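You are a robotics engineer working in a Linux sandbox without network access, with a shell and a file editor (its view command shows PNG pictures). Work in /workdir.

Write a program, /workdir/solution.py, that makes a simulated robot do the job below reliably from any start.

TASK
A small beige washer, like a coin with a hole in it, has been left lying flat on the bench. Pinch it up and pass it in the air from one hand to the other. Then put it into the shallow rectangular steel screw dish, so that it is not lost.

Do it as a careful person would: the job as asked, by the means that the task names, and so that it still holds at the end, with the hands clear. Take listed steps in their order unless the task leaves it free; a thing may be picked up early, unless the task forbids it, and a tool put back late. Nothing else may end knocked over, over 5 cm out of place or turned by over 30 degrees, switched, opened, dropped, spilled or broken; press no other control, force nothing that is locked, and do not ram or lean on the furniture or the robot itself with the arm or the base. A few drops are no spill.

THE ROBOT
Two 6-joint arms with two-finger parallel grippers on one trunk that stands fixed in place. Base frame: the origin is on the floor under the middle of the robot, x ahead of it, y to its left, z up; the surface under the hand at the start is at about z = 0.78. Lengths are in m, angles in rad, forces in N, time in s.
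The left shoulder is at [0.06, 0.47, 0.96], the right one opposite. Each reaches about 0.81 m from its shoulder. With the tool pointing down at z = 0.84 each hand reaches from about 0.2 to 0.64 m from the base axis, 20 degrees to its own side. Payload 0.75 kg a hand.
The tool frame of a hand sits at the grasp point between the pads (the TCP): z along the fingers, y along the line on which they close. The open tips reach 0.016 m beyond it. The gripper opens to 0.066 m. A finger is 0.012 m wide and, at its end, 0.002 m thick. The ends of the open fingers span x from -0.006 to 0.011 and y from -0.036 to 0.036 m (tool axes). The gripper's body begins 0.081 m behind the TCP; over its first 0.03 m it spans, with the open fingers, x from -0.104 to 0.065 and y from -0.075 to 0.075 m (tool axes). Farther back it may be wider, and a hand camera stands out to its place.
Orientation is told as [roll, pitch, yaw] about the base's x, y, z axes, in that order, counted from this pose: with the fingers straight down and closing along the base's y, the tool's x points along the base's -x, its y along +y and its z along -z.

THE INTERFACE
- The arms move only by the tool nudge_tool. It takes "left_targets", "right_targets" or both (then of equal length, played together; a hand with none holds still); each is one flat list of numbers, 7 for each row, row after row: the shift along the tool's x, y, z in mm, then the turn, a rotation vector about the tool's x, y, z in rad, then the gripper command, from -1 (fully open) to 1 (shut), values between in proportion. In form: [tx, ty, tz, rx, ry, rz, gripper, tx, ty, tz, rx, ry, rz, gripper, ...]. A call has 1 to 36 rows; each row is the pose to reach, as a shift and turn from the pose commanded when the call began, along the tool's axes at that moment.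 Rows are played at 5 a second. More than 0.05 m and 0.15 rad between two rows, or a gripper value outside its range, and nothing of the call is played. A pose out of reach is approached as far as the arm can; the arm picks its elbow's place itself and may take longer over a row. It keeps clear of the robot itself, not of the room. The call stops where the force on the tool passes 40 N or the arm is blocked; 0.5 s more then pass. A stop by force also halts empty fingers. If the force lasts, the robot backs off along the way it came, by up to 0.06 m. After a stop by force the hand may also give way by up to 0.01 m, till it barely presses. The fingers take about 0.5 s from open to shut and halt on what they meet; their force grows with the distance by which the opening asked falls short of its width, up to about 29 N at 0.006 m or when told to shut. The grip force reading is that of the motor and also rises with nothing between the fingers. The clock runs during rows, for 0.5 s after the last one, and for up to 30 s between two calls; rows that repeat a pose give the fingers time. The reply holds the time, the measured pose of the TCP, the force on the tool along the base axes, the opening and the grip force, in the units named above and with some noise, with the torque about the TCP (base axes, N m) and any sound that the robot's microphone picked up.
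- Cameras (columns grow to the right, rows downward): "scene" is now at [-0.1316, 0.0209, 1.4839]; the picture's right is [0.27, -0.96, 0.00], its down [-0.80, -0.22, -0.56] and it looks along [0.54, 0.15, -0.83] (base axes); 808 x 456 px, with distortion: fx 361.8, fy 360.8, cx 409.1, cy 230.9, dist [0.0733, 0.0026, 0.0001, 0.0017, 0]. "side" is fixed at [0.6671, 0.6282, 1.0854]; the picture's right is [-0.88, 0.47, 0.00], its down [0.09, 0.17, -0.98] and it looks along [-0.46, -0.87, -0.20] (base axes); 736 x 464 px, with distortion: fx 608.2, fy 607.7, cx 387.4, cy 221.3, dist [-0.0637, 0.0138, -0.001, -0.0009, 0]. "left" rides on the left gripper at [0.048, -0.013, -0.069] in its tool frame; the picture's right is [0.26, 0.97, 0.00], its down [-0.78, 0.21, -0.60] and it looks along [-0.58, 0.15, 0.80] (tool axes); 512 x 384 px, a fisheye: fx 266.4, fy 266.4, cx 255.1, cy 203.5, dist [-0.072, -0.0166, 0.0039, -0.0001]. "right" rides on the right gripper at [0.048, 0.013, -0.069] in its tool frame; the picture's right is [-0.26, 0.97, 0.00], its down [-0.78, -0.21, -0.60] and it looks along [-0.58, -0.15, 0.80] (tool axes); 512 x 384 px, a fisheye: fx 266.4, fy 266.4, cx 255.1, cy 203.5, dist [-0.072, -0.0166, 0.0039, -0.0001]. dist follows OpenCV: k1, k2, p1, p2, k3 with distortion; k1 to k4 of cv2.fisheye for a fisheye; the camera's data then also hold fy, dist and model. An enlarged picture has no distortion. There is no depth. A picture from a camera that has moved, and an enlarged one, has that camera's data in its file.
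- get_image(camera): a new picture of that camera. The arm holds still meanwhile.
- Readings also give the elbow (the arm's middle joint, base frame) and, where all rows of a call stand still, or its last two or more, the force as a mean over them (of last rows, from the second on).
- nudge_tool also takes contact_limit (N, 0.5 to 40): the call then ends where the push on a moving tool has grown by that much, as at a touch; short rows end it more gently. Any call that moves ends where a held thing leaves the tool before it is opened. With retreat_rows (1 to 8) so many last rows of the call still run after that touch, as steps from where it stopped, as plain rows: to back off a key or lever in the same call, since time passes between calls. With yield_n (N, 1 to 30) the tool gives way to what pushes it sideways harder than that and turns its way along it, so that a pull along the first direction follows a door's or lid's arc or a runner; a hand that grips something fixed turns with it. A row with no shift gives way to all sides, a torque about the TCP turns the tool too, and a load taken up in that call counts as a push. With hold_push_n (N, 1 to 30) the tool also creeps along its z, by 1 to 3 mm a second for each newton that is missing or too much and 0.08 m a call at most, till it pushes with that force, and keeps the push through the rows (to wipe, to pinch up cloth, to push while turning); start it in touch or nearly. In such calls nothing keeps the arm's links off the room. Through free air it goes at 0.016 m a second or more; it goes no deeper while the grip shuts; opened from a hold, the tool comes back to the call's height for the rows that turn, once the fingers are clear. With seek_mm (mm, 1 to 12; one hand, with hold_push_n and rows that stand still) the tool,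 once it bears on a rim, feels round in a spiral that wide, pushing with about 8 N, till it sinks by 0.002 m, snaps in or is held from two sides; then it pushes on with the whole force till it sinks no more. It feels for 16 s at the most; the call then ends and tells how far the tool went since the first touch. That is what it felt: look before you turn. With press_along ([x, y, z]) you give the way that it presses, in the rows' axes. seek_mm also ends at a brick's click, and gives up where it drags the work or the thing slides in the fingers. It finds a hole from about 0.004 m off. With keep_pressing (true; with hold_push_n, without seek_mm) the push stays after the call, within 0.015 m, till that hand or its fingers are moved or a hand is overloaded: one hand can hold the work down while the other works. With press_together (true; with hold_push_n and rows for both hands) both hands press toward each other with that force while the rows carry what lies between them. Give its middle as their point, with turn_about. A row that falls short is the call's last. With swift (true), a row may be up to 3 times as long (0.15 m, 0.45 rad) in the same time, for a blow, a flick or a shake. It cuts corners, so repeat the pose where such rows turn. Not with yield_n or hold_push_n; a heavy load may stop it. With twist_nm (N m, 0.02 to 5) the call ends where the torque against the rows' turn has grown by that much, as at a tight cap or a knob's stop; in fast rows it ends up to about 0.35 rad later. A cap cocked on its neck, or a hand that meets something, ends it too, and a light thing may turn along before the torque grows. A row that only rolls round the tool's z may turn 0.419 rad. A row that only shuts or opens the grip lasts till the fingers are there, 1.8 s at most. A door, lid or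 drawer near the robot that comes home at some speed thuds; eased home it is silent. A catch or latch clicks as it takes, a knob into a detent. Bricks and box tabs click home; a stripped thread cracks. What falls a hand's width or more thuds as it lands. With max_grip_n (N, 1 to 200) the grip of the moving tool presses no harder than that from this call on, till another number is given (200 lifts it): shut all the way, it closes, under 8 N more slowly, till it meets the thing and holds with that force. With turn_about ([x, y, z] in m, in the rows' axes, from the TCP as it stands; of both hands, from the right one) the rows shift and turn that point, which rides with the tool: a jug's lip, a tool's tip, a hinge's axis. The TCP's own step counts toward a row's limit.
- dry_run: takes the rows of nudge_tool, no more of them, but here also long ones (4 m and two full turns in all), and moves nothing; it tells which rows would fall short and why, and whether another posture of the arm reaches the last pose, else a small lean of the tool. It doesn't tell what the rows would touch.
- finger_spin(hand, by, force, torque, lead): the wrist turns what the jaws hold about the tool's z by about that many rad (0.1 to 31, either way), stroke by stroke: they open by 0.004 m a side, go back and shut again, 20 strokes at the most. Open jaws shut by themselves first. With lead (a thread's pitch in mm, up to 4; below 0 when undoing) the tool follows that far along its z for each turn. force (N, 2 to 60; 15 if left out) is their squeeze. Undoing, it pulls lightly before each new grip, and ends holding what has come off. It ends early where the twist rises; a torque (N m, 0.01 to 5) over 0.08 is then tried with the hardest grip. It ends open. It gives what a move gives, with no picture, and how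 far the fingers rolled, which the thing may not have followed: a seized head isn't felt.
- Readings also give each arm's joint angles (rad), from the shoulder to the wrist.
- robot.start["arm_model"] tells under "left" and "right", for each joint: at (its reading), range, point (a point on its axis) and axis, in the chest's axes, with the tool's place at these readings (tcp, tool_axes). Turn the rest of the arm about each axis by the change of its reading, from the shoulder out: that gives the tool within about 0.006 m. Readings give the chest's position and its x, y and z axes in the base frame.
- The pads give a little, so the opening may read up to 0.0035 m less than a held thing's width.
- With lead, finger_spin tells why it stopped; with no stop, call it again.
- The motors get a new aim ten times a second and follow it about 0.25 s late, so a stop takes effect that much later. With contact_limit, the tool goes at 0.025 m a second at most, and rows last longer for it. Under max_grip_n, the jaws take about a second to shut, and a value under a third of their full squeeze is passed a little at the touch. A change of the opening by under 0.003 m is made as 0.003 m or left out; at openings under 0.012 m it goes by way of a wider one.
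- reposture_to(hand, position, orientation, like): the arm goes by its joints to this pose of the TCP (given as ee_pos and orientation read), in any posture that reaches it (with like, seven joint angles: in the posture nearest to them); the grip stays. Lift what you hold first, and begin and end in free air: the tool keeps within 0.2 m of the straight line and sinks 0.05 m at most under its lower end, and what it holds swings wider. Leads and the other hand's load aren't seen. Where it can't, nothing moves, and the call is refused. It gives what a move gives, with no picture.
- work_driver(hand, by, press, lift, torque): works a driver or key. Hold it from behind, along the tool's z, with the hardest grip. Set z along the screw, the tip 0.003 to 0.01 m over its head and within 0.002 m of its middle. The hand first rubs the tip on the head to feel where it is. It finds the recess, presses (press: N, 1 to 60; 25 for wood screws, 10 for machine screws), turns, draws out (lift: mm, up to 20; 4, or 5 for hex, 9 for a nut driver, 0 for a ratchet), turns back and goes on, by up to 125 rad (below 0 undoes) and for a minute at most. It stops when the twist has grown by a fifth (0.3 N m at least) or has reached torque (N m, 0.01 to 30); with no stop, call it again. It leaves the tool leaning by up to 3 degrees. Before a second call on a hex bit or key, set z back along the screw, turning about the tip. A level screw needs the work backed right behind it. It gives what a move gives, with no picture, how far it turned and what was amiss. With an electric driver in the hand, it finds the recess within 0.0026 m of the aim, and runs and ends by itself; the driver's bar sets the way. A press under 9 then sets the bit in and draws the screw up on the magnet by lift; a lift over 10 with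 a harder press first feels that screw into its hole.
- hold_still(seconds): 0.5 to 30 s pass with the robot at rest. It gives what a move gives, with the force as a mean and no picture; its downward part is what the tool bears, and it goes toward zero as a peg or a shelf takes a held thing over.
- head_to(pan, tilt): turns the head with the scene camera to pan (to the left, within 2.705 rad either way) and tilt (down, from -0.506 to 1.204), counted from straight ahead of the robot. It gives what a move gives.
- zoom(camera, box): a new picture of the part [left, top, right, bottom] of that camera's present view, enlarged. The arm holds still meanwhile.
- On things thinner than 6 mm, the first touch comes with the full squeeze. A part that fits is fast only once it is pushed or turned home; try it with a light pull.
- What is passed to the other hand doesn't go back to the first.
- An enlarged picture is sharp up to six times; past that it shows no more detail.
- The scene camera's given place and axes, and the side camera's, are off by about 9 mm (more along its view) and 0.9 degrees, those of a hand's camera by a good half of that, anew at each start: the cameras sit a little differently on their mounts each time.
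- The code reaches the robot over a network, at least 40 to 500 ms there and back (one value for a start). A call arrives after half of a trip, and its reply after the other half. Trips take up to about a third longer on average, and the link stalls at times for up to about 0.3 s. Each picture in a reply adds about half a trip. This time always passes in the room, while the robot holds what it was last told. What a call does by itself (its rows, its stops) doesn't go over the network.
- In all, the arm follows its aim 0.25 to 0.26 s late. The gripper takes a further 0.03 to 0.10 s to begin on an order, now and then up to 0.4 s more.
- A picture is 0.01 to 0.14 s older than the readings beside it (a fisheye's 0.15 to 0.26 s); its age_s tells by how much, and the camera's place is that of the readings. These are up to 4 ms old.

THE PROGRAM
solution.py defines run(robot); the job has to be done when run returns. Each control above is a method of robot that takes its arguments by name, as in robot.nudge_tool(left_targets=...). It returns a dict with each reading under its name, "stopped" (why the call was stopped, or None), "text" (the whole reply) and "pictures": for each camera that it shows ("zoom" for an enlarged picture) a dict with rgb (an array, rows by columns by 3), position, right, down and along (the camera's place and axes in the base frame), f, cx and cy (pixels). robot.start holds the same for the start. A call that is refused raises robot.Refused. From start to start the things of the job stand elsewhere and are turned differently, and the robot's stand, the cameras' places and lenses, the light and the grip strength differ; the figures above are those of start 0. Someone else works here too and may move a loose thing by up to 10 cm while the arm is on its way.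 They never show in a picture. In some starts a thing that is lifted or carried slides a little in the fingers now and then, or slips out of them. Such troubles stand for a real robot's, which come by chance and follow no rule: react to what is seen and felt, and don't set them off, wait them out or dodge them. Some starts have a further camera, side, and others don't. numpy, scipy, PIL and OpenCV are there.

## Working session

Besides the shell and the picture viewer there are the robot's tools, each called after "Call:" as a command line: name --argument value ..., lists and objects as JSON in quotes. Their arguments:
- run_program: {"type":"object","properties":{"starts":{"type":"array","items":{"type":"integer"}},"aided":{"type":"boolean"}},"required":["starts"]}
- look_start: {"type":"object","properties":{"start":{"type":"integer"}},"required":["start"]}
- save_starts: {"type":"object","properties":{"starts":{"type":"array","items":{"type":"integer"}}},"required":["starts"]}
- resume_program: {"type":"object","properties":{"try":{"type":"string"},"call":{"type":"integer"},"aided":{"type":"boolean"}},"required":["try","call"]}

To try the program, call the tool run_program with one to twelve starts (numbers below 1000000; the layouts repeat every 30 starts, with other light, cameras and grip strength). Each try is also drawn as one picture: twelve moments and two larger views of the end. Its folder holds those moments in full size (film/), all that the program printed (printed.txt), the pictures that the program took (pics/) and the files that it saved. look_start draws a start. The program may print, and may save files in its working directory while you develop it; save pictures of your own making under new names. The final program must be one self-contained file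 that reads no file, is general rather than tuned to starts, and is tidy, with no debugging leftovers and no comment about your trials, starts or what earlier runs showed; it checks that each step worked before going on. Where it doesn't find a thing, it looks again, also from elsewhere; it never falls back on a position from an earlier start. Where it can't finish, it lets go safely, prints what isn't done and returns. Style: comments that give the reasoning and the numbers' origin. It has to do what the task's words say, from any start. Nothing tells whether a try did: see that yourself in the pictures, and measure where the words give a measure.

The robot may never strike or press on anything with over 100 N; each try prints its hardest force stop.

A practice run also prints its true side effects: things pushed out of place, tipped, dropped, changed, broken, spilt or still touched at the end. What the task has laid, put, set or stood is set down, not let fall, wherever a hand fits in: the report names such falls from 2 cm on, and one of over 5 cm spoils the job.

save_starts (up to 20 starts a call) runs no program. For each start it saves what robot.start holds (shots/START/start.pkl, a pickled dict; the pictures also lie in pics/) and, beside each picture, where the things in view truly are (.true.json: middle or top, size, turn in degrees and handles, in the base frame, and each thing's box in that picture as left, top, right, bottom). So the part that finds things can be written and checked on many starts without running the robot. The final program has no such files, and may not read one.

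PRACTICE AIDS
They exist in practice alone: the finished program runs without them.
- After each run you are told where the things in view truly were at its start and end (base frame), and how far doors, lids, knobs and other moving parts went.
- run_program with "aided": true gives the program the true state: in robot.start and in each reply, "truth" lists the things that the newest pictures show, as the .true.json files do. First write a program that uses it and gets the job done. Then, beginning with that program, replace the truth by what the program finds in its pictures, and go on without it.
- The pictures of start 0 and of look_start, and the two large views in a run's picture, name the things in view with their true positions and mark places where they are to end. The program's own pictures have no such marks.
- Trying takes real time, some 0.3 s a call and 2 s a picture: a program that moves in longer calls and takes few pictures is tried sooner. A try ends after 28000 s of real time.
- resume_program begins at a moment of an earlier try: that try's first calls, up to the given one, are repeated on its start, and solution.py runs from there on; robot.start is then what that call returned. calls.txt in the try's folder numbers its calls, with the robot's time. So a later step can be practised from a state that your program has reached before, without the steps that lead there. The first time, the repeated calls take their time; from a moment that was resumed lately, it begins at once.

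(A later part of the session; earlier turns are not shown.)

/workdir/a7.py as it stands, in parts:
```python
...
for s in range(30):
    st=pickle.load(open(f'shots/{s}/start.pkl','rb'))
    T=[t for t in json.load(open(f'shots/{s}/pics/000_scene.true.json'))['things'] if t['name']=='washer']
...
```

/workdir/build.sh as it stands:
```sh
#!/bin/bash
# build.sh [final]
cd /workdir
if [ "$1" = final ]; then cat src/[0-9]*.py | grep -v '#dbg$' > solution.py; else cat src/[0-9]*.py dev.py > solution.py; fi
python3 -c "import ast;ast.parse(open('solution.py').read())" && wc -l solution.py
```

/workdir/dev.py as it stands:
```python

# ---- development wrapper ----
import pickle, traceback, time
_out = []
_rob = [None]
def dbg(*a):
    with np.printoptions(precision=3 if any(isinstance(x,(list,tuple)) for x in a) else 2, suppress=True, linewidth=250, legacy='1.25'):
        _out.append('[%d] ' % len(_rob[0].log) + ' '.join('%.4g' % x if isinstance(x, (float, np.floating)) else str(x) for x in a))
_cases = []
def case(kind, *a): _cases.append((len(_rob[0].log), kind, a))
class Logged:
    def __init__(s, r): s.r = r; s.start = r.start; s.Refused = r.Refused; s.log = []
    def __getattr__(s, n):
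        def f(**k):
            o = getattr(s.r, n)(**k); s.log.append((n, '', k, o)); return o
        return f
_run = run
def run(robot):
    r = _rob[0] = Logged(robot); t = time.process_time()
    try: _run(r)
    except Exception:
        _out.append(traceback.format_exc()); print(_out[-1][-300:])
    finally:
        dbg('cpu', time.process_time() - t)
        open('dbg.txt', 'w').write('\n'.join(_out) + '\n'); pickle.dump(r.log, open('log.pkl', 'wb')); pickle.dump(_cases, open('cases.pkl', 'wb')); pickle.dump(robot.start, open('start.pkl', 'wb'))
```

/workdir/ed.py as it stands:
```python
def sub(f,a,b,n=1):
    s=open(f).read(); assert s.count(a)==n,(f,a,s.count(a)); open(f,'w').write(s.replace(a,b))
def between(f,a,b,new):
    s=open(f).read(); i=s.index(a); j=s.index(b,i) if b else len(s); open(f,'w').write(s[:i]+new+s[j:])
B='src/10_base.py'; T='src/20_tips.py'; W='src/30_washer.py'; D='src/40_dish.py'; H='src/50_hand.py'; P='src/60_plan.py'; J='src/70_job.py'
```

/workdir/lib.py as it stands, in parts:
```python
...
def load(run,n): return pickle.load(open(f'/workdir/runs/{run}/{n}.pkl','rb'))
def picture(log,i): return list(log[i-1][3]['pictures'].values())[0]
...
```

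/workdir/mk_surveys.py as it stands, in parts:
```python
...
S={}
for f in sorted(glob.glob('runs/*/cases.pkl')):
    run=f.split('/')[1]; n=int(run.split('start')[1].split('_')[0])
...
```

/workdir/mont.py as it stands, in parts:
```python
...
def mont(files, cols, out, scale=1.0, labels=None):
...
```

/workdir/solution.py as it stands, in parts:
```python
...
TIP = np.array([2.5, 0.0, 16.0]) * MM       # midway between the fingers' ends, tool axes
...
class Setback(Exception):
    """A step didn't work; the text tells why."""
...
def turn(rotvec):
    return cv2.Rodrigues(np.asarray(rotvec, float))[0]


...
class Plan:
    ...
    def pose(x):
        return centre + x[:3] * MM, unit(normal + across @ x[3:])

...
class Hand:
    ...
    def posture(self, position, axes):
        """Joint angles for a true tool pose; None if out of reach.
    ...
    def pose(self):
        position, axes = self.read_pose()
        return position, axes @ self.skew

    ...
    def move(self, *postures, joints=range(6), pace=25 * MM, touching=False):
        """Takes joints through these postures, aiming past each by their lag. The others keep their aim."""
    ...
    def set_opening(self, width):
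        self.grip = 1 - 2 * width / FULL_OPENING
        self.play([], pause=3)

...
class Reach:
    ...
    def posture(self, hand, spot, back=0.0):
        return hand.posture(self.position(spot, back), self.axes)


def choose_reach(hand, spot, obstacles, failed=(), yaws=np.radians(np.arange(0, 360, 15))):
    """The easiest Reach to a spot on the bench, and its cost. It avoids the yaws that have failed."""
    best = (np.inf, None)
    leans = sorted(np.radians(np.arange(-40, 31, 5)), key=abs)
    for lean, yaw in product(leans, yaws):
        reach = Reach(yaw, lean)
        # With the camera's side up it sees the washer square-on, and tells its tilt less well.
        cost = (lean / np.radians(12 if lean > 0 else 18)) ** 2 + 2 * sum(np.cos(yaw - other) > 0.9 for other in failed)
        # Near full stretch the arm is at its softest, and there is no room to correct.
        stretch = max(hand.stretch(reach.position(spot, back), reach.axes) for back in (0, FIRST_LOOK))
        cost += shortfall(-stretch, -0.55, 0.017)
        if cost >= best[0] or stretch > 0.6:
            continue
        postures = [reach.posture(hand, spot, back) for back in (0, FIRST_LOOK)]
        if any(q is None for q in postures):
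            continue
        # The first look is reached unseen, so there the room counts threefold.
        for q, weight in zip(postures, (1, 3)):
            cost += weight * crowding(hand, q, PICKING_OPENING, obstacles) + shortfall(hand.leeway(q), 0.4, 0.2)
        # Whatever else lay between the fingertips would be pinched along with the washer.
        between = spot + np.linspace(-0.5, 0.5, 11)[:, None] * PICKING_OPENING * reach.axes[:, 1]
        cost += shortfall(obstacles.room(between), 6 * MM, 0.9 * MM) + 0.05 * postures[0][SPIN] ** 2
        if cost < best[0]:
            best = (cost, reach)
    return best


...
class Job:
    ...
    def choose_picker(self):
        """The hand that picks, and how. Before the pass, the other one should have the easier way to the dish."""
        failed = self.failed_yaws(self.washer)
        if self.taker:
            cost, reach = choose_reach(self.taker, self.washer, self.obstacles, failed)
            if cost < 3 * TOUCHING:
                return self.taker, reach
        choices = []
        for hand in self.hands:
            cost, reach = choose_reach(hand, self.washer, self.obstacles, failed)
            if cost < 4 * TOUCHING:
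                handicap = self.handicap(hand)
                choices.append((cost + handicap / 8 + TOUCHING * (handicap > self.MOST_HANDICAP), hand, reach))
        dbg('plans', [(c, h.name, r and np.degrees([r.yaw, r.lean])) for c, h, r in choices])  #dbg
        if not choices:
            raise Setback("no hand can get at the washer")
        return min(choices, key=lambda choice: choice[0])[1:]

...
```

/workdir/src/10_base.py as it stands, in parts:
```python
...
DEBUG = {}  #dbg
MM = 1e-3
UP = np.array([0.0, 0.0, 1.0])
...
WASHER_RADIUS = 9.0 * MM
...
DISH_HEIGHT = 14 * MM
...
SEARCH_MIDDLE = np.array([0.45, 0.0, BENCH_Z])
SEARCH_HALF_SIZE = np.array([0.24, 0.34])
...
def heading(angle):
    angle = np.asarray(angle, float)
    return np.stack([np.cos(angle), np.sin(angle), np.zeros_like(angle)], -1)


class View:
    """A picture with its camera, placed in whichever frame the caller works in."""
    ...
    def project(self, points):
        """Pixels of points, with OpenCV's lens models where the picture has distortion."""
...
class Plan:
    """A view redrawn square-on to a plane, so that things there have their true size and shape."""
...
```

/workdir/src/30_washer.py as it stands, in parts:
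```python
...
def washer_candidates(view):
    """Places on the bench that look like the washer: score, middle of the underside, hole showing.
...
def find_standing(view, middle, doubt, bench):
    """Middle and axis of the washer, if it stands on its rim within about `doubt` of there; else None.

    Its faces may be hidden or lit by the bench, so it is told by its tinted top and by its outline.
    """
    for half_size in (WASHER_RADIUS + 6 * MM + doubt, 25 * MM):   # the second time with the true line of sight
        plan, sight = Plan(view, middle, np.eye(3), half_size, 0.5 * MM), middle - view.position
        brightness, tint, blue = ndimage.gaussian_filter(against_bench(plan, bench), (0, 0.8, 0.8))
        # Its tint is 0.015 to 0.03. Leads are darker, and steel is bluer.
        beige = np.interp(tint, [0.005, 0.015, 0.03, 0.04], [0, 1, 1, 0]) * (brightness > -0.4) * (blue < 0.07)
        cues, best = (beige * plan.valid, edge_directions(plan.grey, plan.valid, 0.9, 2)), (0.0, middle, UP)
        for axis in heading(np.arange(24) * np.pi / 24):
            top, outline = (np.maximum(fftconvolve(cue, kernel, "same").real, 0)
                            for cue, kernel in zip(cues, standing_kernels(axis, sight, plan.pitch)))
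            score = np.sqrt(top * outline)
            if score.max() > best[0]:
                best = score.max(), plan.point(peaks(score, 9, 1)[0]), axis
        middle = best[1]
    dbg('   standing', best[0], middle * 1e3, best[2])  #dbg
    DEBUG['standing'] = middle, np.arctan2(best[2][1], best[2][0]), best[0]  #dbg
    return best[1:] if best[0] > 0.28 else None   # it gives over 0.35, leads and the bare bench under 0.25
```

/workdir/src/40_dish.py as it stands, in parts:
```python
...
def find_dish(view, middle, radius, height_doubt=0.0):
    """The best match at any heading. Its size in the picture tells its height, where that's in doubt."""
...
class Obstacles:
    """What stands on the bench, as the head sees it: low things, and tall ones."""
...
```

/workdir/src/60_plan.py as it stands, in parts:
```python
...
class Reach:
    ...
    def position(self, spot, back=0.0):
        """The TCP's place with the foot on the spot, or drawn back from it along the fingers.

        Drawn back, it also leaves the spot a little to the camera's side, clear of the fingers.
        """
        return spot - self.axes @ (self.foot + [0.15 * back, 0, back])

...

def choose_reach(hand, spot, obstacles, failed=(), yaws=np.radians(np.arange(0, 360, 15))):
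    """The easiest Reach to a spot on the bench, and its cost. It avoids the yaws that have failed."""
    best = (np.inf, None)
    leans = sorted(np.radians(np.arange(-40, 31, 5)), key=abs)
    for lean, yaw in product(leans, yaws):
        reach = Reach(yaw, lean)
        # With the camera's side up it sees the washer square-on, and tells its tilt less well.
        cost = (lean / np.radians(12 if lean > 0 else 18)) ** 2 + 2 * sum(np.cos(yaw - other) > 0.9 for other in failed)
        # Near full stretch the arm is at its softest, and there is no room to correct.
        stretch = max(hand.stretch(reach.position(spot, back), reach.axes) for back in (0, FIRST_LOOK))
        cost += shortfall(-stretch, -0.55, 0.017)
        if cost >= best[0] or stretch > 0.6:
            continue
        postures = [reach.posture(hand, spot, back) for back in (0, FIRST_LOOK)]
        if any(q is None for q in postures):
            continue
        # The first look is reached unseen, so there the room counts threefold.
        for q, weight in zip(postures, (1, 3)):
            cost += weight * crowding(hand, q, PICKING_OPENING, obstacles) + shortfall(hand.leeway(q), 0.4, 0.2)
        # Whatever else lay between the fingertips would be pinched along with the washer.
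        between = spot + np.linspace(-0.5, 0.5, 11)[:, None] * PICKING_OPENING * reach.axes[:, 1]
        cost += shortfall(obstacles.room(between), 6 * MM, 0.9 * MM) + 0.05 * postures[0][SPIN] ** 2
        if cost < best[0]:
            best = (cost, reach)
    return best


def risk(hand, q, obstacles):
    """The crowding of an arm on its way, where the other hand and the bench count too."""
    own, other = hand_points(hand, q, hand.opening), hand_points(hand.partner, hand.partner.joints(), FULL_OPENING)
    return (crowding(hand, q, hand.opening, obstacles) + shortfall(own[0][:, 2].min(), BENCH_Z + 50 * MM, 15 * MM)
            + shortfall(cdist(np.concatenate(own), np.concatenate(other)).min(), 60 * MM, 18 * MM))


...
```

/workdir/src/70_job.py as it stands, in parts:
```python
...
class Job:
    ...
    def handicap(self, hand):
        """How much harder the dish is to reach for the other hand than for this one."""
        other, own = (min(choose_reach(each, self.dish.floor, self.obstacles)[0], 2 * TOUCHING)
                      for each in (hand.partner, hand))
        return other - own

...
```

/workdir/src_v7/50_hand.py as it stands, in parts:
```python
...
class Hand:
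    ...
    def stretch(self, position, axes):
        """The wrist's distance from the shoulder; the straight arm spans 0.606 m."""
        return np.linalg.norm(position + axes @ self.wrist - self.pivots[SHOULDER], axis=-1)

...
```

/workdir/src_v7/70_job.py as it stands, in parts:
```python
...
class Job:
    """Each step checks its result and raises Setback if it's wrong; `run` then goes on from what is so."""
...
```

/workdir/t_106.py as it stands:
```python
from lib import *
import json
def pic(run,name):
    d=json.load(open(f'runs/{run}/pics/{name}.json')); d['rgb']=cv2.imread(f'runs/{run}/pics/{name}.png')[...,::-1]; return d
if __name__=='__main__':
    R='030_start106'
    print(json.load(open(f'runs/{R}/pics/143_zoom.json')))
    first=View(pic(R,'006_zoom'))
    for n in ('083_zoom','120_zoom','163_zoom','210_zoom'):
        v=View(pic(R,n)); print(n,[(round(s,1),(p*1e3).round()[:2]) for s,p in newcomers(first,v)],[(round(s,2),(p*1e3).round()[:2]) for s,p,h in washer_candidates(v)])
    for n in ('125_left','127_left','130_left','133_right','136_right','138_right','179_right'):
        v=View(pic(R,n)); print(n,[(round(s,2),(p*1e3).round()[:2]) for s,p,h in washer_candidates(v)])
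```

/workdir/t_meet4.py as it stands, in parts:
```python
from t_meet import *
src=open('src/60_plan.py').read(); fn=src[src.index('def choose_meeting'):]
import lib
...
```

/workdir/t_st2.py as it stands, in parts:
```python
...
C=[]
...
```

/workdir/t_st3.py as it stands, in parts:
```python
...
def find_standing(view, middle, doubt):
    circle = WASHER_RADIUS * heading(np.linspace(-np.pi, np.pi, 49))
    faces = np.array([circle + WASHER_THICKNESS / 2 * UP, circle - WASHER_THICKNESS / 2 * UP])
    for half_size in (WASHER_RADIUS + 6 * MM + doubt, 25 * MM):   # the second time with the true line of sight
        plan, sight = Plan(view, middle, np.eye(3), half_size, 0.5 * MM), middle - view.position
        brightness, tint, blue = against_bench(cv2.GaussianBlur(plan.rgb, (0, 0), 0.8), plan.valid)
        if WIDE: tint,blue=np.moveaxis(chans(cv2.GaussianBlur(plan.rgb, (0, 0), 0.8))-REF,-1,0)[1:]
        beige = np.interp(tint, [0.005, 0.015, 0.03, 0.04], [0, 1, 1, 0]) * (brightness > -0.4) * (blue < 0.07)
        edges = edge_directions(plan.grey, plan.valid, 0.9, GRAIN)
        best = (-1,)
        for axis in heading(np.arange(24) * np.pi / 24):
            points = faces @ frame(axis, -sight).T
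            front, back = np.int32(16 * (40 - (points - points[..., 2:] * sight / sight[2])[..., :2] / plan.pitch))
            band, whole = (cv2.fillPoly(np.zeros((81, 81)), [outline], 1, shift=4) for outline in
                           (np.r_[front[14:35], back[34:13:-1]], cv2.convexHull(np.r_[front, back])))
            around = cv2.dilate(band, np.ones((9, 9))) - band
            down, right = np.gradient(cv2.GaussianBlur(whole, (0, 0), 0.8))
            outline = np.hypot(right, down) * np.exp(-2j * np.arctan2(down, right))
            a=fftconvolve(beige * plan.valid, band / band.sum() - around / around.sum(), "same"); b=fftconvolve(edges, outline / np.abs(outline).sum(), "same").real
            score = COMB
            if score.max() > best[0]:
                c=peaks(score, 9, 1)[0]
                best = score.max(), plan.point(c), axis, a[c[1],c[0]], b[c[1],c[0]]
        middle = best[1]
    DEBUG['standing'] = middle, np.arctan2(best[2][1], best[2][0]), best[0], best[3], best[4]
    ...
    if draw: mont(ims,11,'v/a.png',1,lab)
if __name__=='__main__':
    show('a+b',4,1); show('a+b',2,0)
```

```bash
cd /workdir && sed -i 's/against_bench(cv2.GaussianBlur(plan.rgb, (0, 0), 0.8), plan.valid)/ndimage.gaussian_filter(against_bench(plan), (0, 0.8, 0.8))/' t_st3.py && python3 t_st8.py
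```

```text
a true min [0.23 0.25 0.28] false max [0.57 0.52 0.52 0.5  0.46] neg [0.63 0.62 0.6  0.58 0.56 0.4  0.33] [('0268 47', 0.44), ('0278 46', 0.62), ('0278 152', 0.67), ('031103 103', 1.01)]
sq true min [0.19 0.31 0.34] false max [0.46 0.45 0.44 0.43 0.43] neg [0.53 0.47 0.47 0.41 0.39 0.33 0.26] [('0268 47', 0.43), ('0278 46', 0.81), ('0278 183', 1.0), ('0278 152', 1.08)]
ab3 true min [0.17 0.25 0.27] false max [0.52 0.5  0.49 0.46 0.46] neg [0.59 0.58 0.58 0.54 0.49 0.33 0.26] [('0268 47', 0.34), ('0278 46', 0.63), ('0278 152', 0.83), ('031103 103', 1.09)]
sq_al true min [0.18 0.31 0.34] false max [0.45 0.44 0.42 0.41 0.39] neg [0.53 0.47 0.39 0.38 0.31 0.28 0.26] [('0268 47', 0.41), ('0278 46', 0.81), ('0278 152', 1.03), ('0278 183', 1.18)]
ab3_al true min [0.17 0.25 0.27] false max [0.49 0.46 0.46 0.44 0.42] neg [0.59 0.58 0.49 0.47 0.44 0.27 0.24] [('0268 47', 0.34), ('0278 46', 0.63), ('0278 152', 0.82), ('0278 183', 1.3)]
sq_far true min [0.   0.03 0.13] false max [0.44 0.43 0.42 0.41 0.38] neg [0.53 0.47 0.47 0.41 0.39 0.26 0.24] [('0278 46', 0.01), ('0268 47', 0.07), ('0278 152', 0.34), ('02815 76', 1.13)]
ab3_far true min [0.   0.01 0.06] false max [0.49 0.46 0.42 0.41 0.39] neg [0.59 0.58 0.58 0.54 0.49 0.26 0.16] [('0278 46', 0.0), ('0268 47', 0.01), ('0278 152', 0.13), ('02815 76', 1.34)]
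```

```bash
cd /workdir && python3 - <<'E'
from ed import *
sub(W,'''        cues, best = (beige * plan.valid, edge''','''        # The dish's outer wall mirrors the bench and so looks beige too: it lies between the two.
        steel = ndimage.binary_opening((blue > 0.09) & (tint > 0.025) & (brightness > -0.7), iterations=4)
        bare = ndimage.binary_opening(~steel & (brightness > -0.7), iterations=24)
        beige *= ~(ndimage.binary_dilation(steel, iterations=20) & ndimage.binary_dilation(bare, iterations=10))
        cues, best = (beige * plan.valid, edge''')
E
cat > t_st9.py <<'E'
exec(open('t_st2.py').read().split('def show')[0])
bench=Plan(View(pic(R,'108_right')),SEARCH_MIDDLE,np.eye(3),SEARCH_HALF_SIZE,3*MM)
ims=[];lab=[];S=[]
for ng,v,m,d,r,l in C:
    find_standing(v,m,d,bench if l.endswith('zoom') else None); mm,ang,s=DEBUG['standing']; S.append(s)
    if ng and s<0.28 or not ng and d<0.04 and s>0.4: continue
    im=np.ascontiguousarray(v.picture['rgb'][...,::-1]).copy(); t_=np.linspace(0,6.28,24)[:,None]
    u=v.project(mm); k=int(20*MM*v.focal[0]/np.linalg.norm(mm-v.position)); im=cv2.resize(cv2.getRectSubPix(im,(2*k,2*k),(float(u[0]),float(u[1]))),(110,110),interpolation=cv2.INTER_AREA)
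    for sd,col in((-1,(0,0,255)),(1,(255,0,0))):
        for p in v.project(mm+WASHER_RADIUS*(np.cos(t_)*heading(ang+np.pi/2)+np.sin(t_)*UP)+sd*1.5*MM*heading(ang)):
            x,y=np.clip(np.round((p-u+k)*55/k),0,109).astype(int); im[y,x]=col
    ims.append(im); lab.append('%s%.2f'%('N'*ng,s))
S=np.array(S); N=np.array([c[0] for c in C]); print([(C[i][5],round(float(S[i]),2)) for i in np.argsort(S+9*N)[:5]],'neg',np.sort(S[N])[::-1][:15])
mont(ims,12,'v/a.png',1,lab)
E
python3 t_st9.py
```

```text
[('0278 183', 0.16), ('193_zoom', 0.3), ('031103 50', 0.35), ('02612 86', 0.37), ('031103 107', 0.37)] neg [0.46 0.44 0.4  0.34 0.34 0.28 0.26 0.26 0.24 0.22 0.15 0.13 0.08 0.08 0.05]
```

View /workdir/v/a.png

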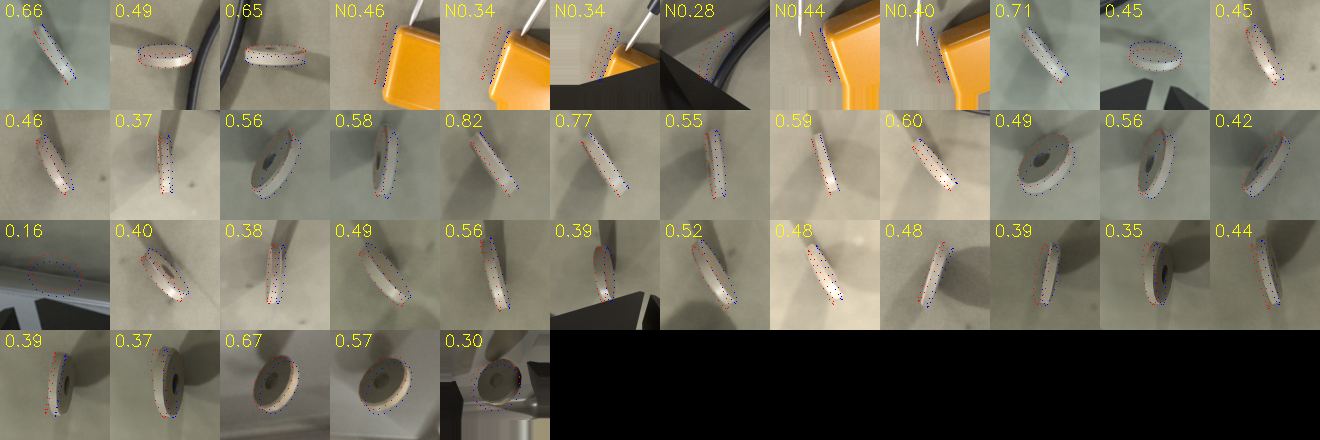

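```bash
cd /workdir && cat > t_pick.py <<'E'
from lib import *
class Fake:
    def __init__(s,st): s.start=st
runs={}
for d in sorted(glob.glob('runs/0*')):
    if int(d[5:8])>=17 and os.path.exists(d+'/cases.pkl') and os.path.exists(d+'/start.pkl'): runs[int(d.split('start')[1])%30]=d[5:]
jobs=[]
if os.path.exists('jobs.pkl'): D=pickle.load(open('jobs.pkl','rb'))
else:
    D={}
    for k,run in sorted(runs.items()):
        L=load(run,'log'); n=[n for n,kind,a in load(run,'cases') if kind=='survey'][0]; D[k]=(load(run,'start'),picture(L,n))
    pickle.dump(D,open('jobs.pkl','wb'))
def make(k):
    st,p=D[k]; j=Job(Fake(st)); v=View(p); j.dish=find_dish(v,SEARCH_MIDDLE+DISH_HEIGHT*UP,0.26); _,j.washer,j.holed=washer_candidates(v)[0]; j.obstacles=Obstacles(v,j.dish,j.washer); return j
if __name__=='__main__':
  src=open('src/60_plan.py').read(); fn=src[src.index('def choose_reach'):src.index('def risk')]
  for k in D:
    j=make(k); o=[]
    exec(fn); hc=[j.handicap(h) for h in j.hands]
    for f in (fn,fn.replace('12 if lean > 0 else 18','10')):
        exec(f); r=[choose_reach(h,j.washer,j.obstacles) for h in j.hands]
        tot=[c+h/8+10*(h>7) for (c,_),h in zip(r,hc)]; i=int(np.argmin(tot)); c,re=r[i]
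        o.append('%s %3.0f st%.3f c%.1f (other %s)'%('LR'[i],np.degrees(re.lean),j.hands[i].stretch(re.position(j.washer),re.axes),c,r[1-i][1] and '%.0f c%.1f'%(np.degrees(r[1-i][1].lean),r[1-i][0])))
    print(k,(j.washer[:2]*1e3).round(),'hc%.1f'%hc[0],' | '.join(o))
E
time python3 t_pick.py
```

```text
0 [357.  10.] hc-0.2 L -10 st0.519 c0.3 (other -10 c0.3) | L   0 st0.546 c0.4 (other 5 c0.6)
1 [ 362. -106.] hc-0.0 R  10 st0.509 c1.6 (other -35 c4.1) | R   5 st0.495 c1.7 (other 25 c8.2)
2 [367.  -7.] hc-1.9 L -10 st0.535 c0.3 (other -10 c0.3) | L   5 st0.551 c0.7 (other 5 c0.5)
3 [355. -54.] hc1.0 R   0 st0.513 c0.0 (other -20 c1.8) | R   0 st0.513 c0.0 (other 15 c3.1)
4 [348.   5.] hc-12.6 L  -5 st0.532 c0.3 (other -10 c0.3) | L   0 st0.547 c0.4 (other 5 c0.5)
5 [ 448. -109.] hc-0.1 R  10 st0.531 c2.0 (other -40 c8.4) | R   0 st0.534 c2.0 (other -35 c17.3)
6 [400.  44.] hc-0.0 L  -5 st0.530 c0.2 (other -20 c1.4) | L   0 st0.544 c0.3 (other 15 c3.9)
7 [388. -61.] hc-2.0 R   0 st0.526 c0.1 (other -20 c1.7) | R   0 st0.526 c0.1 (other -20 c4.4)
8 [400.  80.] hc12.4 R -25 st0.562 c3.0 (other 0 c0.0) | R -25 st0.562 c7.3 (other 0 c0.0)
9 [468.  93.] hc-1.3 L -10 st0.524 c0.3 (other -40 c8.3) | L   5 st0.546 c0.5 (other -35 c17.0)
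10 [479.  62.] hc16.1 R -35 st0.560 c5.8 (other -15 c0.7) | R -30 st0.576 c12.8 (other 10 c1.5)
11 [307.  72.] hc0.6 L   0 st0.472 c0.0 (other -15 c0.8) | L   0 st0.472 c0.0 (other 10 c2.2)
12 [ 327. -193.] hc-4.7 R  15 st0.435 c5.5 (other -40 c23.5) | R  15 st0.435 c6.2 (other -40 c34.6)
13 [ 355. -110.] hc1.9 L  30 st0.547 c7.2 (other 10 c8.5) | R  10 st0.502 c8.8 (other 25 c9.5)
14 [306.  20.] hc1.8 R -10 st0.517 c0.3 (other 0 c0.0) | R   0 st0.547 c0.4 (other 0 c0.0)
15 [324. -50.] hc-3.9 L -15 st0.534 c0.7 (other 0 c0.0) | R   0 st0.501 c0.0 (other 10 c1.4)
16 [336. 108.] hc6.0 L   0 st0.459 c0.0 (other -25 c2.4) | L   0 st0.459 c0.0 (other -25 c6.8)
17 [ 380. -130.] hc-0.3 R  10 st0.505 c3.6 (other -40 c8.8) | R  10 st0.505 c3.9 (other 30 c14.1)
18 [462.  78.] hc-7.2 L -10 st0.529 c0.3 (other -35 c5.3) | L   5 st0.548 c0.6 (other -30 c13.3)
19 [ 366. -158.] hc-4.1 R  15 st0.491 c5.6 (other -40 c14.7) | R  15 st0.491 c6.3 (other -40 c25.7)
20 [413.  28.] hc-1.3 L -10 st0.534 c0.3 (other -20 c1.3) | L   5 st0.550 c0.6 (other 15 c3.3)
21 [384.  82.] hc0.5 L   0 st0.510 c0.3 (other -35 c5.6) | L   0 st0.510 c0.3 (other 25 c11.1)
22 [377.  58.] hc0.8 L   0 st0.523 c0.1 (other -20 c1.4) | L   0 st0.523 c0.1 (other 15 c4.1)
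23 [301. -82.] hc-5.8 L -15 st0.553 c1.1 (other 0 c0.0) | R   0 st0.461 c0.0 (other -15 c2.6)
24 [379.   5.] hc-2.6 L -10 st0.532 c0.3 (other -10 c0.4) | L   5 st0.549 c0.6 (other 5 c0.8)
25 [526.  56.] hc-6.3 L -20 st0.556 c1.6 (other -40 c15.8) | L -20 st0.556 c4.4 (other -40 c26.8)
26 [384.  60.] hc-0.3 L   0 st0.524 c0.1 (other -20 c1.5) | L   0 st0.524 c0.1 (other -20 c4.3)
27 [ 337. -128.] hc0.3 R  15 st0.496 c4.3 (other -35 c6.9) | R  10 st0.479 c4.8 (other 25 c10.1)
28 [ 349. -142.] hc-8.2 L -35 st0.568 c6.5 (other 0 c0.0) | R   0 st0.441 c0.0 (other -30 c12.9)
real	1m18.545s
user	1m16.431s
sys	0m2.228s
```

```bash
cd /workdir && python3 - <<'E'
from ed import *
sub(P,'failed=(), yaws=np.radians(np.arange(0, 360, 15))):','failed=(), yaws=np.radians(np.arange(0, 360, 15)), pinching=False):')
sub(P,'''        # With the camera's side up it sees the washer square-on, and tells its tilt less well.
        cost = (lean / np.radians(12 if lean > 0 else 18)) ** 2 + 2 * sum(np.cos(yaw - other) > 0.9 for other in failed)
''','''        # A leaning pad covers less of the washer's rim. With the camera's side up, the camera
        # also sees the washer square-on, and so tells its tilt less well.
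        cost = (lean / np.radians(12 if pinching or lean > 0 else 18)) ** 2
        cost += 2 * sum(np.cos(yaw - other) > 0.9 for other in failed)
''')
sub(J,'choose_reach(self.taker, self.washer, self.obstacles, failed)','choose_reach(self.taker, self.washer, self.obstacles, failed, pinching=True)')
sub(J,'choose_reach(hand, self.washer, self.obstacles, failed)','choose_reach(hand, self.washer, self.obstacles, failed, pinching=True)')
E
cat > scen4.py <<'E'

# ---- practice: drop it over the dish ----
_sd = Job.sight_dish
def sight_dish(self, hand):
    _sd(self, hand)
    self.drops = getattr(self, 'drops', 0) + 1
    if self.drops > 3: return
    p, A = hand.pose()
    axes = A @ turn([0, (0.0, 0.5, -0.3, 0.4)[self.drops], 0])
    tip = self.dish.floor + np.array([0, (0, 0, 0.015, -0.02)[self.drops], 0.055])
    q = hand.posture(tip - axes @ TIP, axes)
    if q is None: q = hand.posture(tip - A @ TIP, A)
    hand.move(q)
    hand.set_opening(40 * MM)
    raise Setback('drop')
Job.sight_dish = sight_dish
E
./build.sh && cat scen4.py >> solution.py
```

```text
1588 solution.py
```

Call:
run_program --starts '[0,2,15,16]' --aided false

```text
start 0: the program ran to its end; ended at 430 s after 231 calls; force stops 0; side effects: none; picture: runs/032_start0/film.png
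truly, at the start (base frame, m): washer middle [0.36, 0.011, 0.781], turned 112.0 degrees; screw dish top [0.49, 0.0, 0.783], turned -90.0 degrees; fan rotor middle [0.397, -0.26, 0.885], turned to -0.0 degrees (shut 0.0, open 360.0); scorched fuse middle [0.321, -0.13, 0.783], turned -60.0 degrees; battery middle [0.3, -0.062, 0.787], turned 5.0 degrees; fume fan switch middle [0.359, -0.215, 0.802], turned to -12.0 degrees (shut -12.0, open 12.0); fume fan middle [0.4, -0.26, 0.867], turned -90.0 degrees; battery middle [0.3, 0.012, 0.787], turned -10.0 degrees; black test lead middle [0.349, 0.189, 0.789]; screw dish middle [0.49, 0.0, 0.787], turned -90.0 degrees; red test lead middle [0.317, 0.319, 0.793]; bench power supply switch middle [0.564, -0.224, 0.814], turned to -12.0 degrees (shut -12.0, open 12.0); black meter plug middle [0.338, 0.358, 0.812], turned -84.0 degrees; red meter plug middle [0.351, 0.359, 0.812], turned -84.0 degrees; fume fan plug middle [0.44, -0.403, 0.88], turned 180.0 degrees; voltage dial middle [0.556, -0.278, 0.813], turned to 0.0 degrees (shut 0.0, open 270.0)
truly, at the end (base frame, m): washer middle [0.488, 0.022, 0.785], turned 53.0 degrees; screw dish top [0.489, 0.0, 0.783], turned -89.0 degrees; fan rotor middle [0.397, -0.26, 0.885], turned to -0.0 degrees (shut 0.0, open 360.0); fume fan plug middle [0.44, -0.403, 0.88], turned 180.0 degrees; fume fan middle [0.4, -0.26, 0.867], turned -90.0 degrees; black meter plug middle [0.338, 0.358, 0.812], turned -84.0 degrees; red meter plug middle [0.351, 0.359, 0.812], turned -84.0 degrees; red test lead middle [0.317, 0.319, 0.793]; fume fan switch middle [0.359, -0.215, 0.802], turned to -12.0 degrees (shut -12.0, open 12.0); multimeter dial middle [0.381, 0.388, 0.81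], turned to 0.0 degrees (shut 0.0, open 324.0); red test probe middle [0.391, 0.435, 0.81], turned -91.0 degrees; black test lead middle [0.349, 0.189, 0.789]; multimeter middle [0.386, 0.389, 0.794], turned -84.0 degrees; fume fan cord middle [0.429, -0.37, 0.802]; scorched fuse middle [0.321, -0.13, 0.783], turned -60.0 degrees; fork terminal middle [0.46, 0.292, 0.785], turned -90.0 degrees
truly, parts that move: fan rotor turns from 0 (shut) to 360 (open) degrees: -0 at the start, -0 to -0 on the way, -0 at the end; fume fan switch turns from -12 (shut) to 12 (open) degrees: -12 at the start, -12 to -12 on the way, -12 at the end; bench power supply switch turns from -12 (shut) to 12 (open) degrees: -12 at the start, -12 to -12 on the way, -12 at the end; voltage dial turns from 0 (shut) to 270 (open) degrees: 0 at the start, 0 to 0 on the way, 0 at the end; multimeter dial turns from 0 (shut) to 324 (open) degrees: 0 at the start, 0 to 0 on the way, 0 at the end; soldering station switch turns from -12 (shut) to 12 (open) degrees: -12 at the start, -12 to -12 on the way, -12 at the end; lighter lever slides from 0 (shut) to 3 (open) mm: -0 at the start, -0 to -0 on the way, -0 at the end
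Setback: drop.
Setback: drop.
Setback: the fingertips didn't come down beside the washer.
Setback: the right arm can't reach where it has to go.
Setback: drop.
Done: the washer was passed from hand to hand and lies in the dish.

start 2: the program ran to its end; ended at 427 s after 189 calls; force stops 0; side effects: none; picture: runs/032_start2/film.png
truly, at the start (base frame, m): washer middle [0.379, 0.011, 0.781], turned -48.0 degrees; screw dish top [0.49, 0.0, 0.783], turned -90.0 degrees; fan rotor middle [0.397, -0.26, 0.885], turned to -0.0 degrees (shut 0.0, open 360.0); scorched fuse middle [0.321, -0.13, 0.783], turned -60.0 degrees; battery middle [0.3, -0.062, 0.787], turned 5.0 degrees; fume fan switch middle [0.359, -0.215, 0.802], turned to -12.0 degrees (shut -12.0, open 12.0); fume fan middle [0.4, -0.26, 0.867], turned -90.0 degrees; battery middle [0.3, 0.012, 0.787], turned -10.0 degrees; screw dish middle [0.49, 0.0, 0.787], turned -90.0 degrees; bench power supply switch middle [0.564, -0.224, 0.814], turned to -12.0 degrees (shut -12.0, open 12.0); fume fan plug middle [0.44, -0.403, 0.88], turned 180.0 degrees; black test lead middle [0.349, 0.189, 0.789]; voltage dial middle [0.556, -0.278, 0.813], turned to 0.0 degrees (shut 0.0, open 270.0); fume fan cord middle [0.429, -0.37, 0.802]; soldering iron cord middle [0.623, -0.081, 0.785]; red test lead middle [0.317, 0.319, 0.793]
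truly, at the end (base frame, m): washer middle [0.509, 0.0, 0.785], turned -117.0 degrees; screw dish top [0.492, -0.005, 0.783], turned -89.0 degrees; fan rotor middle [0.397, -0.26, 0.885], turned to -0.0 degrees (shut 0.0, open 360.0); black meter plug middle [0.338, 0.358, 0.812], turned -84.0 degrees; red meter plug middle [0.351, 0.359, 0.812], turned -84.0 degrees; red test lead middle [0.317, 0.319, 0.793]; fume fan plug middle [0.44, -0.403, 0.88], turned 180.0 degrees; fume fan middle [0.4, -0.26, 0.867], turned -90.0 degrees; multimeter dial middle [0.381, 0.388, 0.81], turned to 0.0 degrees (shut 0.0, open 324.0); fume fan switch middle [0.359, -0.215, 0.802], turned to -12.0 degrees (shut -12.0, open 12.0); red test probe middle [0.391, 0.435, 0.81], turned -91.0 degrees; multimeter middle [0.386, 0.389, 0.794], turned -84.0 degrees; black test lead middle [0.349, 0.189, 0.789]; fume fan cord middle [0.429, -0.37, 0.802]; fork terminal middle [0.46, 0.292, 0.785], turned -90.0 degrees; scorched fuse middle [0.321, -0.13, 0.783], turned -60.0 degrees
truly, parts that move: fan rotor turns from 0 (shut) to 360 (open) degrees: -0 at the start, -0 to -0 on the way, -0 at the end; fume fan switch turns from -12 (shut) to 12 (open) degrees: -12 at the start, -12 to -12 on the way, -12 at the end; bench power supply switch turns from -12 (shut) to 12 (open) degrees: -12 at the start, -12 to -12 on the way, -12 at the end; voltage dial turns from 0 (shut) to 270 (open) degrees: 0 at the start, 0 to 0 on the way, 0 at the end; multimeter dial turns from 0 (shut) to 324 (open) degrees: 0 at the start, 0 to 0 on the way, 0 at the end; soldering station switch turns from -12 (shut) to 12 (open) degrees: -12 at the start, -12 to -12 on the way, -12 at the end; temperature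 dial turns from 0 (shut) to 270 (open) degrees: 0 at the start, 0 to 0 on the way, 0 at the end
Setback: drop.
Setback: the washer is no longer where it was.
Setback: drop.
Setback: drop.
Done: the washer was passed from hand to hand and lies in the dish.

start 15: the program ran to its end; ended at 1033 s after 507 calls; force stops 0; side effects: none; picture: runs/032_start15/film.png
truly, at the start (base frame, m): washer middle [0.318, -0.05, 0.781], turned 161.0 degrees; screw dish top [0.44, -0.05, 0.783], turned -90.0 degrees; fan rotor middle [0.347, -0.31, 0.885], turned to -0.0 degrees (shut 0.0, open 360.0); black test lead middle [0.299, 0.139, 0.789]; fume fan middle [0.35, -0.31, 0.867], turned -90.0 degrees; battery middle [0.25, -0.038, 0.787], turned -10.0 degrees; screw dish middle [0.44, -0.05, 0.787], turned -90.0 degrees; fume fan switch middle [0.309, -0.265, 0.802], turned to -12.0 degrees (shut -12.0, open 12.0); black test probe middle [0.461, 0.21, 0.785], turned -148.0 degrees; fork terminal middle [0.41, 0.242, 0.785], turned -90.0 degrees; fume fan plug middle [0.39, -0.453, 0.88], turned -180.0 degrees; scorched fuse middle [0.271, -0.18, 0.783], turned -60.0 degrees; battery middle [0.25, -0.112, 0.787], turned 5.0 degrees; bench power supply switch middle [0.514, -0.274, 0.814], turned to -12.0 degrees (shut -12.0, open 12.0); red test lead middle [0.267, 0.269, 0.793]; pliers middle [0.557, 0.085, 0.788], turned -98.0 degrees
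truly, at the end (base frame, m): washer middle [0.431, -0.078, 0.785], turned -14.0 degrees; screw dish top [0.429, -0.069, 0.783], turned -87.0 degrees; fan rotor middle [0.347, -0.31, 0.885], turned to -0.0 degrees (shut 0.0, open 360.0); fume fan middle [0.35, -0.31, 0.867], turned -90.0 degrees; black meter plug middle [0.288, 0.308, 0.812], turned -84.0 degrees; red meter plug middle [0.301, 0.309, 0.812], turned -84.0 degrees; fume fan plug middle [0.39, -0.453, 0.88], turned -180.0 degrees; multimeter dial middle [0.331, 0.338, 0.81], turned to 0.0 degrees (shut 0.0, open 324.0); fume fan switch middle [0.309, -0.265, 0.802], turned to -12.0 degrees (shut -12.0, open 12.0); red test lead middle [0.267, 0.269, 0.793]; red test probe middle [0.341, 0.385, 0.81], turned -91.0 degrees; multimeter middle [0.336, 0.339, 0.794], turned -84.0 degrees; scorched fuse middle [0.271, -0.18, 0.783], turned -60.0 degrees; fume fan cord middle [0.379, -0.42, 0.802]; black test lead middle [0.299, 0.139, 0.789]; fork terminal middle [0.41, 0.242, 0.785], turned -90.0 degrees
truly, parts that move: fan rotor turns from 0 (shut) to 360 (open) degrees: -0 at the start, -0 to -0 on the way, -0 at the end; fume fan switch turns from -12 (shut) to 12 (open) degrees: -12 at the start, -12 to -12 on the way, -12 at the end; bench power supply switch turns from -12 (shut) to 12 (open) degrees: -12 at the start, -12 to -12 on the way, -12 at the end; voltage dial turns from 0 (shut) to 270 (open) degrees: 0 at the start, 0 to 0 on the way, 0 at the end; multimeter dial turns from 0 (shut) to 324 (open) degrees: 0 at the start, 0 to 0 on the way, 0 at the end; soldering station switch turns from -12 (shut) to 12 (open) degrees: -12 at the start, -12 to -12 on the way, -12 at the end; temperature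 dial turns from 0 (shut) to 270 (open) degrees: 0 at the start, 0 to 0 on the way, 0 at the end
Setback: drop.
Setback: drop.
Setback: the left arm didn't finish its move (stopped in row 7 (left hand): the held thing left the tool; the commanded pose is now the measured one).
Setback: the right arm didn't finish its move (stopped in row 10 (right hand): the held thing left the tool; the commanded pose is now the measured one).
Setback: the fingers shut on nothing, or on more than the washer.
Setback: the washer stood on its rim, and has been pushed over.
Setback: the fingertips didn't come down beside the washer.
Setback: the fingertips didn't come down beside the washer.
Setback: the fingertips didn't come down beside the washer.
Setback: the right arm didn't finish its move (stopped in row 10 (right hand): the held thing left the tool; the commanded pose is now the measured one).
Setback: the fingertips didn't come down beside the washer.
Setback: the washer stood on its rim, and has been pushed over.
Setback: drop.
Done: the washer was passed from hand to hand and lies in the dish.

start 16: the program ran to its end; ended at 442 s after 248 calls; force stops 0; side effects: none; picture: runs/032_start16/film.png
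truly, at the start (base frame, m): washer middle [0.341, 0.112, 0.781], turned 100.0 degrees; screw dish top [0.49, 0.05, 0.783], turned -90.0 degrees; fan rotor middle [0.397, -0.21, 0.885], turned to -0.0 degrees (shut 0.0, open 360.0); fume fan middle [0.4, -0.21, 0.867], turned -90.0 degrees; fume fan switch middle [0.359, -0.165, 0.802], turned to -12.0 degrees (shut -12.0, open 12.0); scorched fuse middle [0.321, -0.08, 0.783], turned -60.0 degrees; battery middle [0.3, -0.012, 0.787], turned 5.0 degrees; battery middle [0.3, 0.062, 0.787], turned -10.0 degrees; fume fan plug middle [0.44, -0.353, 0.88], turned 180.0 degrees; black test lead middle [0.349, 0.239, 0.789]; bench power supply switch middle [0.564, -0.174, 0.814], turned to -12.0 degrees (shut -12.0, open 12.0); black meter plug middle [0.338, 0.408, 0.812], turned -84.0 degrees; screw dish middle [0.49, 0.05, 0.787], turned -90.0 degrees; red meter plug middle [0.351, 0.409, 0.812], turned -84.0 degrees; red test lead middle [0.317, 0.369, 0.793]; fume fan cord middle [0.429, -0.32, 0.802]
truly, at the end (base frame, m): washer middle [0.506, 0.041, 0.785], turned -89.0 degrees; screw dish top [0.504, 0.049, 0.783], turned -78.0 degrees; fan rotor middle [0.397, -0.21, 0.885], turned to -0.0 degrees (shut 0.0, open 360.0); fume fan plug middle [0.44, -0.353, 0.88], turned 180.0 degrees; black meter plug middle [0.338, 0.408, 0.812], turned -84.0 degrees; red meter plug middle [0.351, 0.409, 0.812], turned -84.0 degrees; red test lead middle [0.317, 0.369, 0.793]; fume fan middle [0.4, -0.21, 0.867], turned -90.0 degrees; black test lead middle [0.349, 0.239, 0.789]; multimeter dial middle [0.381, 0.438, 0.81], turned to 0.0 degrees (shut 0.0, open 324.0); multimeter middle [0.386, 0.439, 0.794],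 turned -84.0 degrees; fume fan switch middle [0.359, -0.165, 0.802], turned to -12.0 degrees (shut -12.0, open 12.0); red test probe middle [0.391, 0.485, 0.81], turned -91.0 degrees; fume fan cord middle [0.429, -0.32, 0.802]; fork terminal middle [0.46, 0.342, 0.785], turned -90.0 degrees; battery middle [0.3, 0.062, 0.787], turned -10.0 degrees
truly, parts that move: fan rotor turns from 0 (shut) to 360 (open) degrees: -0 at the start, -0 to -0 on the way, -0 at the end; fume fan switch turns from -12 (shut) to 12 (open) degrees: -12 at the start, -12 to -12 on the way, -12 at the end; bench power supply switch turns from -12 (shut) to 12 (open) degrees: -12 at the start, -12 to -12 on the way, -12 at the end; voltage dial turns from 0 (shut) to 270 (open) degrees: 0 at the start, 0 to 0 on the way, 0 at the end; multimeter dial turns from 0 (shut) to 324 (open) degrees: 0 at the start, 0 to 0 on the way, 0 at the end; soldering station switch turns from -12 (shut) to 12 (open) degrees: -12 at the start, -12 to -12 on the way, -12 at the end; temperature dial turns from 0 (shut) to 270 (open) degrees: 0 at the start, 0 to 0 on the way, 0 at the end
Setback: the right arm didn't finish its move (stopped in row 13 (right hand): the held thing left the tool; the commanded pose is now the measured one).
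Setback: drop.
Setback: drop.
Setback: the left arm didn't finish its move (stopped in row 21 (left hand): the held thing left the tool; the commanded pose is now the measured one).
Setback: drop.
Setback: no hand can get at the washer.
Setback: no hand can get at the washer.
Setback: no hand can get at the washer.
Setback: the washer stood on its rim, and has been pushed over.
Done: the washer was passed from hand to hand and lies in the dish.
```

```bash
cd /workdir && ls && cp -r src src_v8 2>/dev/null; wc -l src/* && cat build.sh && cat brief.sh && ls runs | tail -20
```

```text
a1.py
a10.py
a11.py
a2.py
a3.py
a4.py
a5.py
a6.py
a7.py
a8.py
a9.py
brief.sh
build.sh
camX.pkl
dev.py
dishes.pkl
e1.py
e2.py
e3.py
e4.py
ed.py
final_v7.py
jobs.pkl
kin.py
ld.py
lib.py
m1.py
mk_surveys.py
mont.py
pics
plan_slope.py
runs
scen.py
scen2.py
scen3.py
scen4.py
sheet.png
sheet.py
shots
show.py
showdish.py
showstand.py
solution.py
src
src_v1
src_v2
src_v3
src_v4
src_v5
src_v6
src_v7
start0
summ.py
surveys.pkl
t1.py
t_106.py
t_blob.py
t_col.py
t_col2.py
t_col3.py
t_col4.py
t_col5.py
t_col6.py
t_conf.py
t_dish.py
t_dish2.py
t_dish3.py
t_edge0.py
t_edge1.py
t_edge2.py
t_env.py
t_fit.py
t_glare.py
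t_glare2.py
t_kin.py
t_meet.py
t_meet2.py
t_meet3.py
t_meet4.py
t_mir.py
t_near.py
t_neg.py
t_obs.py
t_pick.py
t_plan.py
t_right.py
t_ring.py
t_skew.py
t_slip.py
t_slip2.py
t_st.py
t_st2.py
t_st3.py
t_st4.py
t_st5.py
t_st6.py
t_st7.py
t_st8.py
t_st9.py
t_surv.py
t_tips.py
tr.py
v
vis0.py
xlib.py
    9 src/00_doc.py
  191 src/10_base.py
   74 src/20_tips.py
  214 src/30_washer.py
  116 src/40_dish.py
  274 src/50_hand.py
  188 src/60_plan.py
  497 src/70_job.py
 1563 total
#!/bin/bash
# build.sh [final]
cd /workdir
if [ "$1" = final ]; then cat src/[0-9]*.py | grep -v '#dbg$' > solution.py; else cat src/[0-9]*.py dev.py > solution.py; fi
python3 -c "import ast;ast.parse(open('solution.py').read())" && wc -l solution.py
#!/bin/bash
# brief.sh RUNPREFIX : one or two lines per start
for d in runs/$1*; do echo "== $d"; python3 - "$d" <<'P'
import sys,re
out=[];last=None
for l in open(sys.argv[1]+'/dbg.txt'):
    l=re.sub(r'(\.\d)\d+',r'\1',l.replace('array','')) if not re.search('lifted|taken|dish|survey',l) else l
    l=re.sub(r'\s+',' ',l).strip()
    m=re.match(r'\[(\d+)\] (.*)',l)
    if not m: out.append(l[:150]); continue
    n,t=m.groups()
    if t.startswith('landed'): out.append(n+':L'+re.search(r'\[.*\]',t)[0]+t.split('lean')[1])
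    elif t.startswith('meeting miss'): out.append(n+':M'+t[13:])
    elif t.startswith('meeting'): pass
    elif t.startswith('held'):
        v=re.findall(r'\[([^\]]*)\]',t)
        if not v: out.append(n+':heldNone')
        elif max(abs(float(x)) for x in v[2].split(','))>1.6: out.append(n+':SLID['+v[2]+']')
    elif t.startswith('dish2'): out.append('d%.2f'%float(t.split()[1]))
    elif t.startswith('dish '): out.append('D%.2f'%float(t.split()[1]))
    elif t.startswith('down at'): out.append('down%.0f'%float(t.split()[-1]))
    elif t.startswith('survey'): out.append(n+':S'+'/'.join('%.2f'%float(x) for x in re.findall(r'\((\d\.\d+),',t)[:2])+' '+'%.2f'%float(re.search(r'\)\] (\S+)',t)[1]))
    elif re.match('SETBACK|STOP|retake|SHORT',t): out.append(n+':'+t[:70])
print(' '.join(out))
P
done
030_start100
030_start101
030_start102
030_start103
030_start104
030_start105
030_start106
030_start107
030_start108
030_start109
030_start110
030_start111
031_start102
031_start103
031_start104
031_start106
032_start0
032_start15
032_start16
032_start2
```

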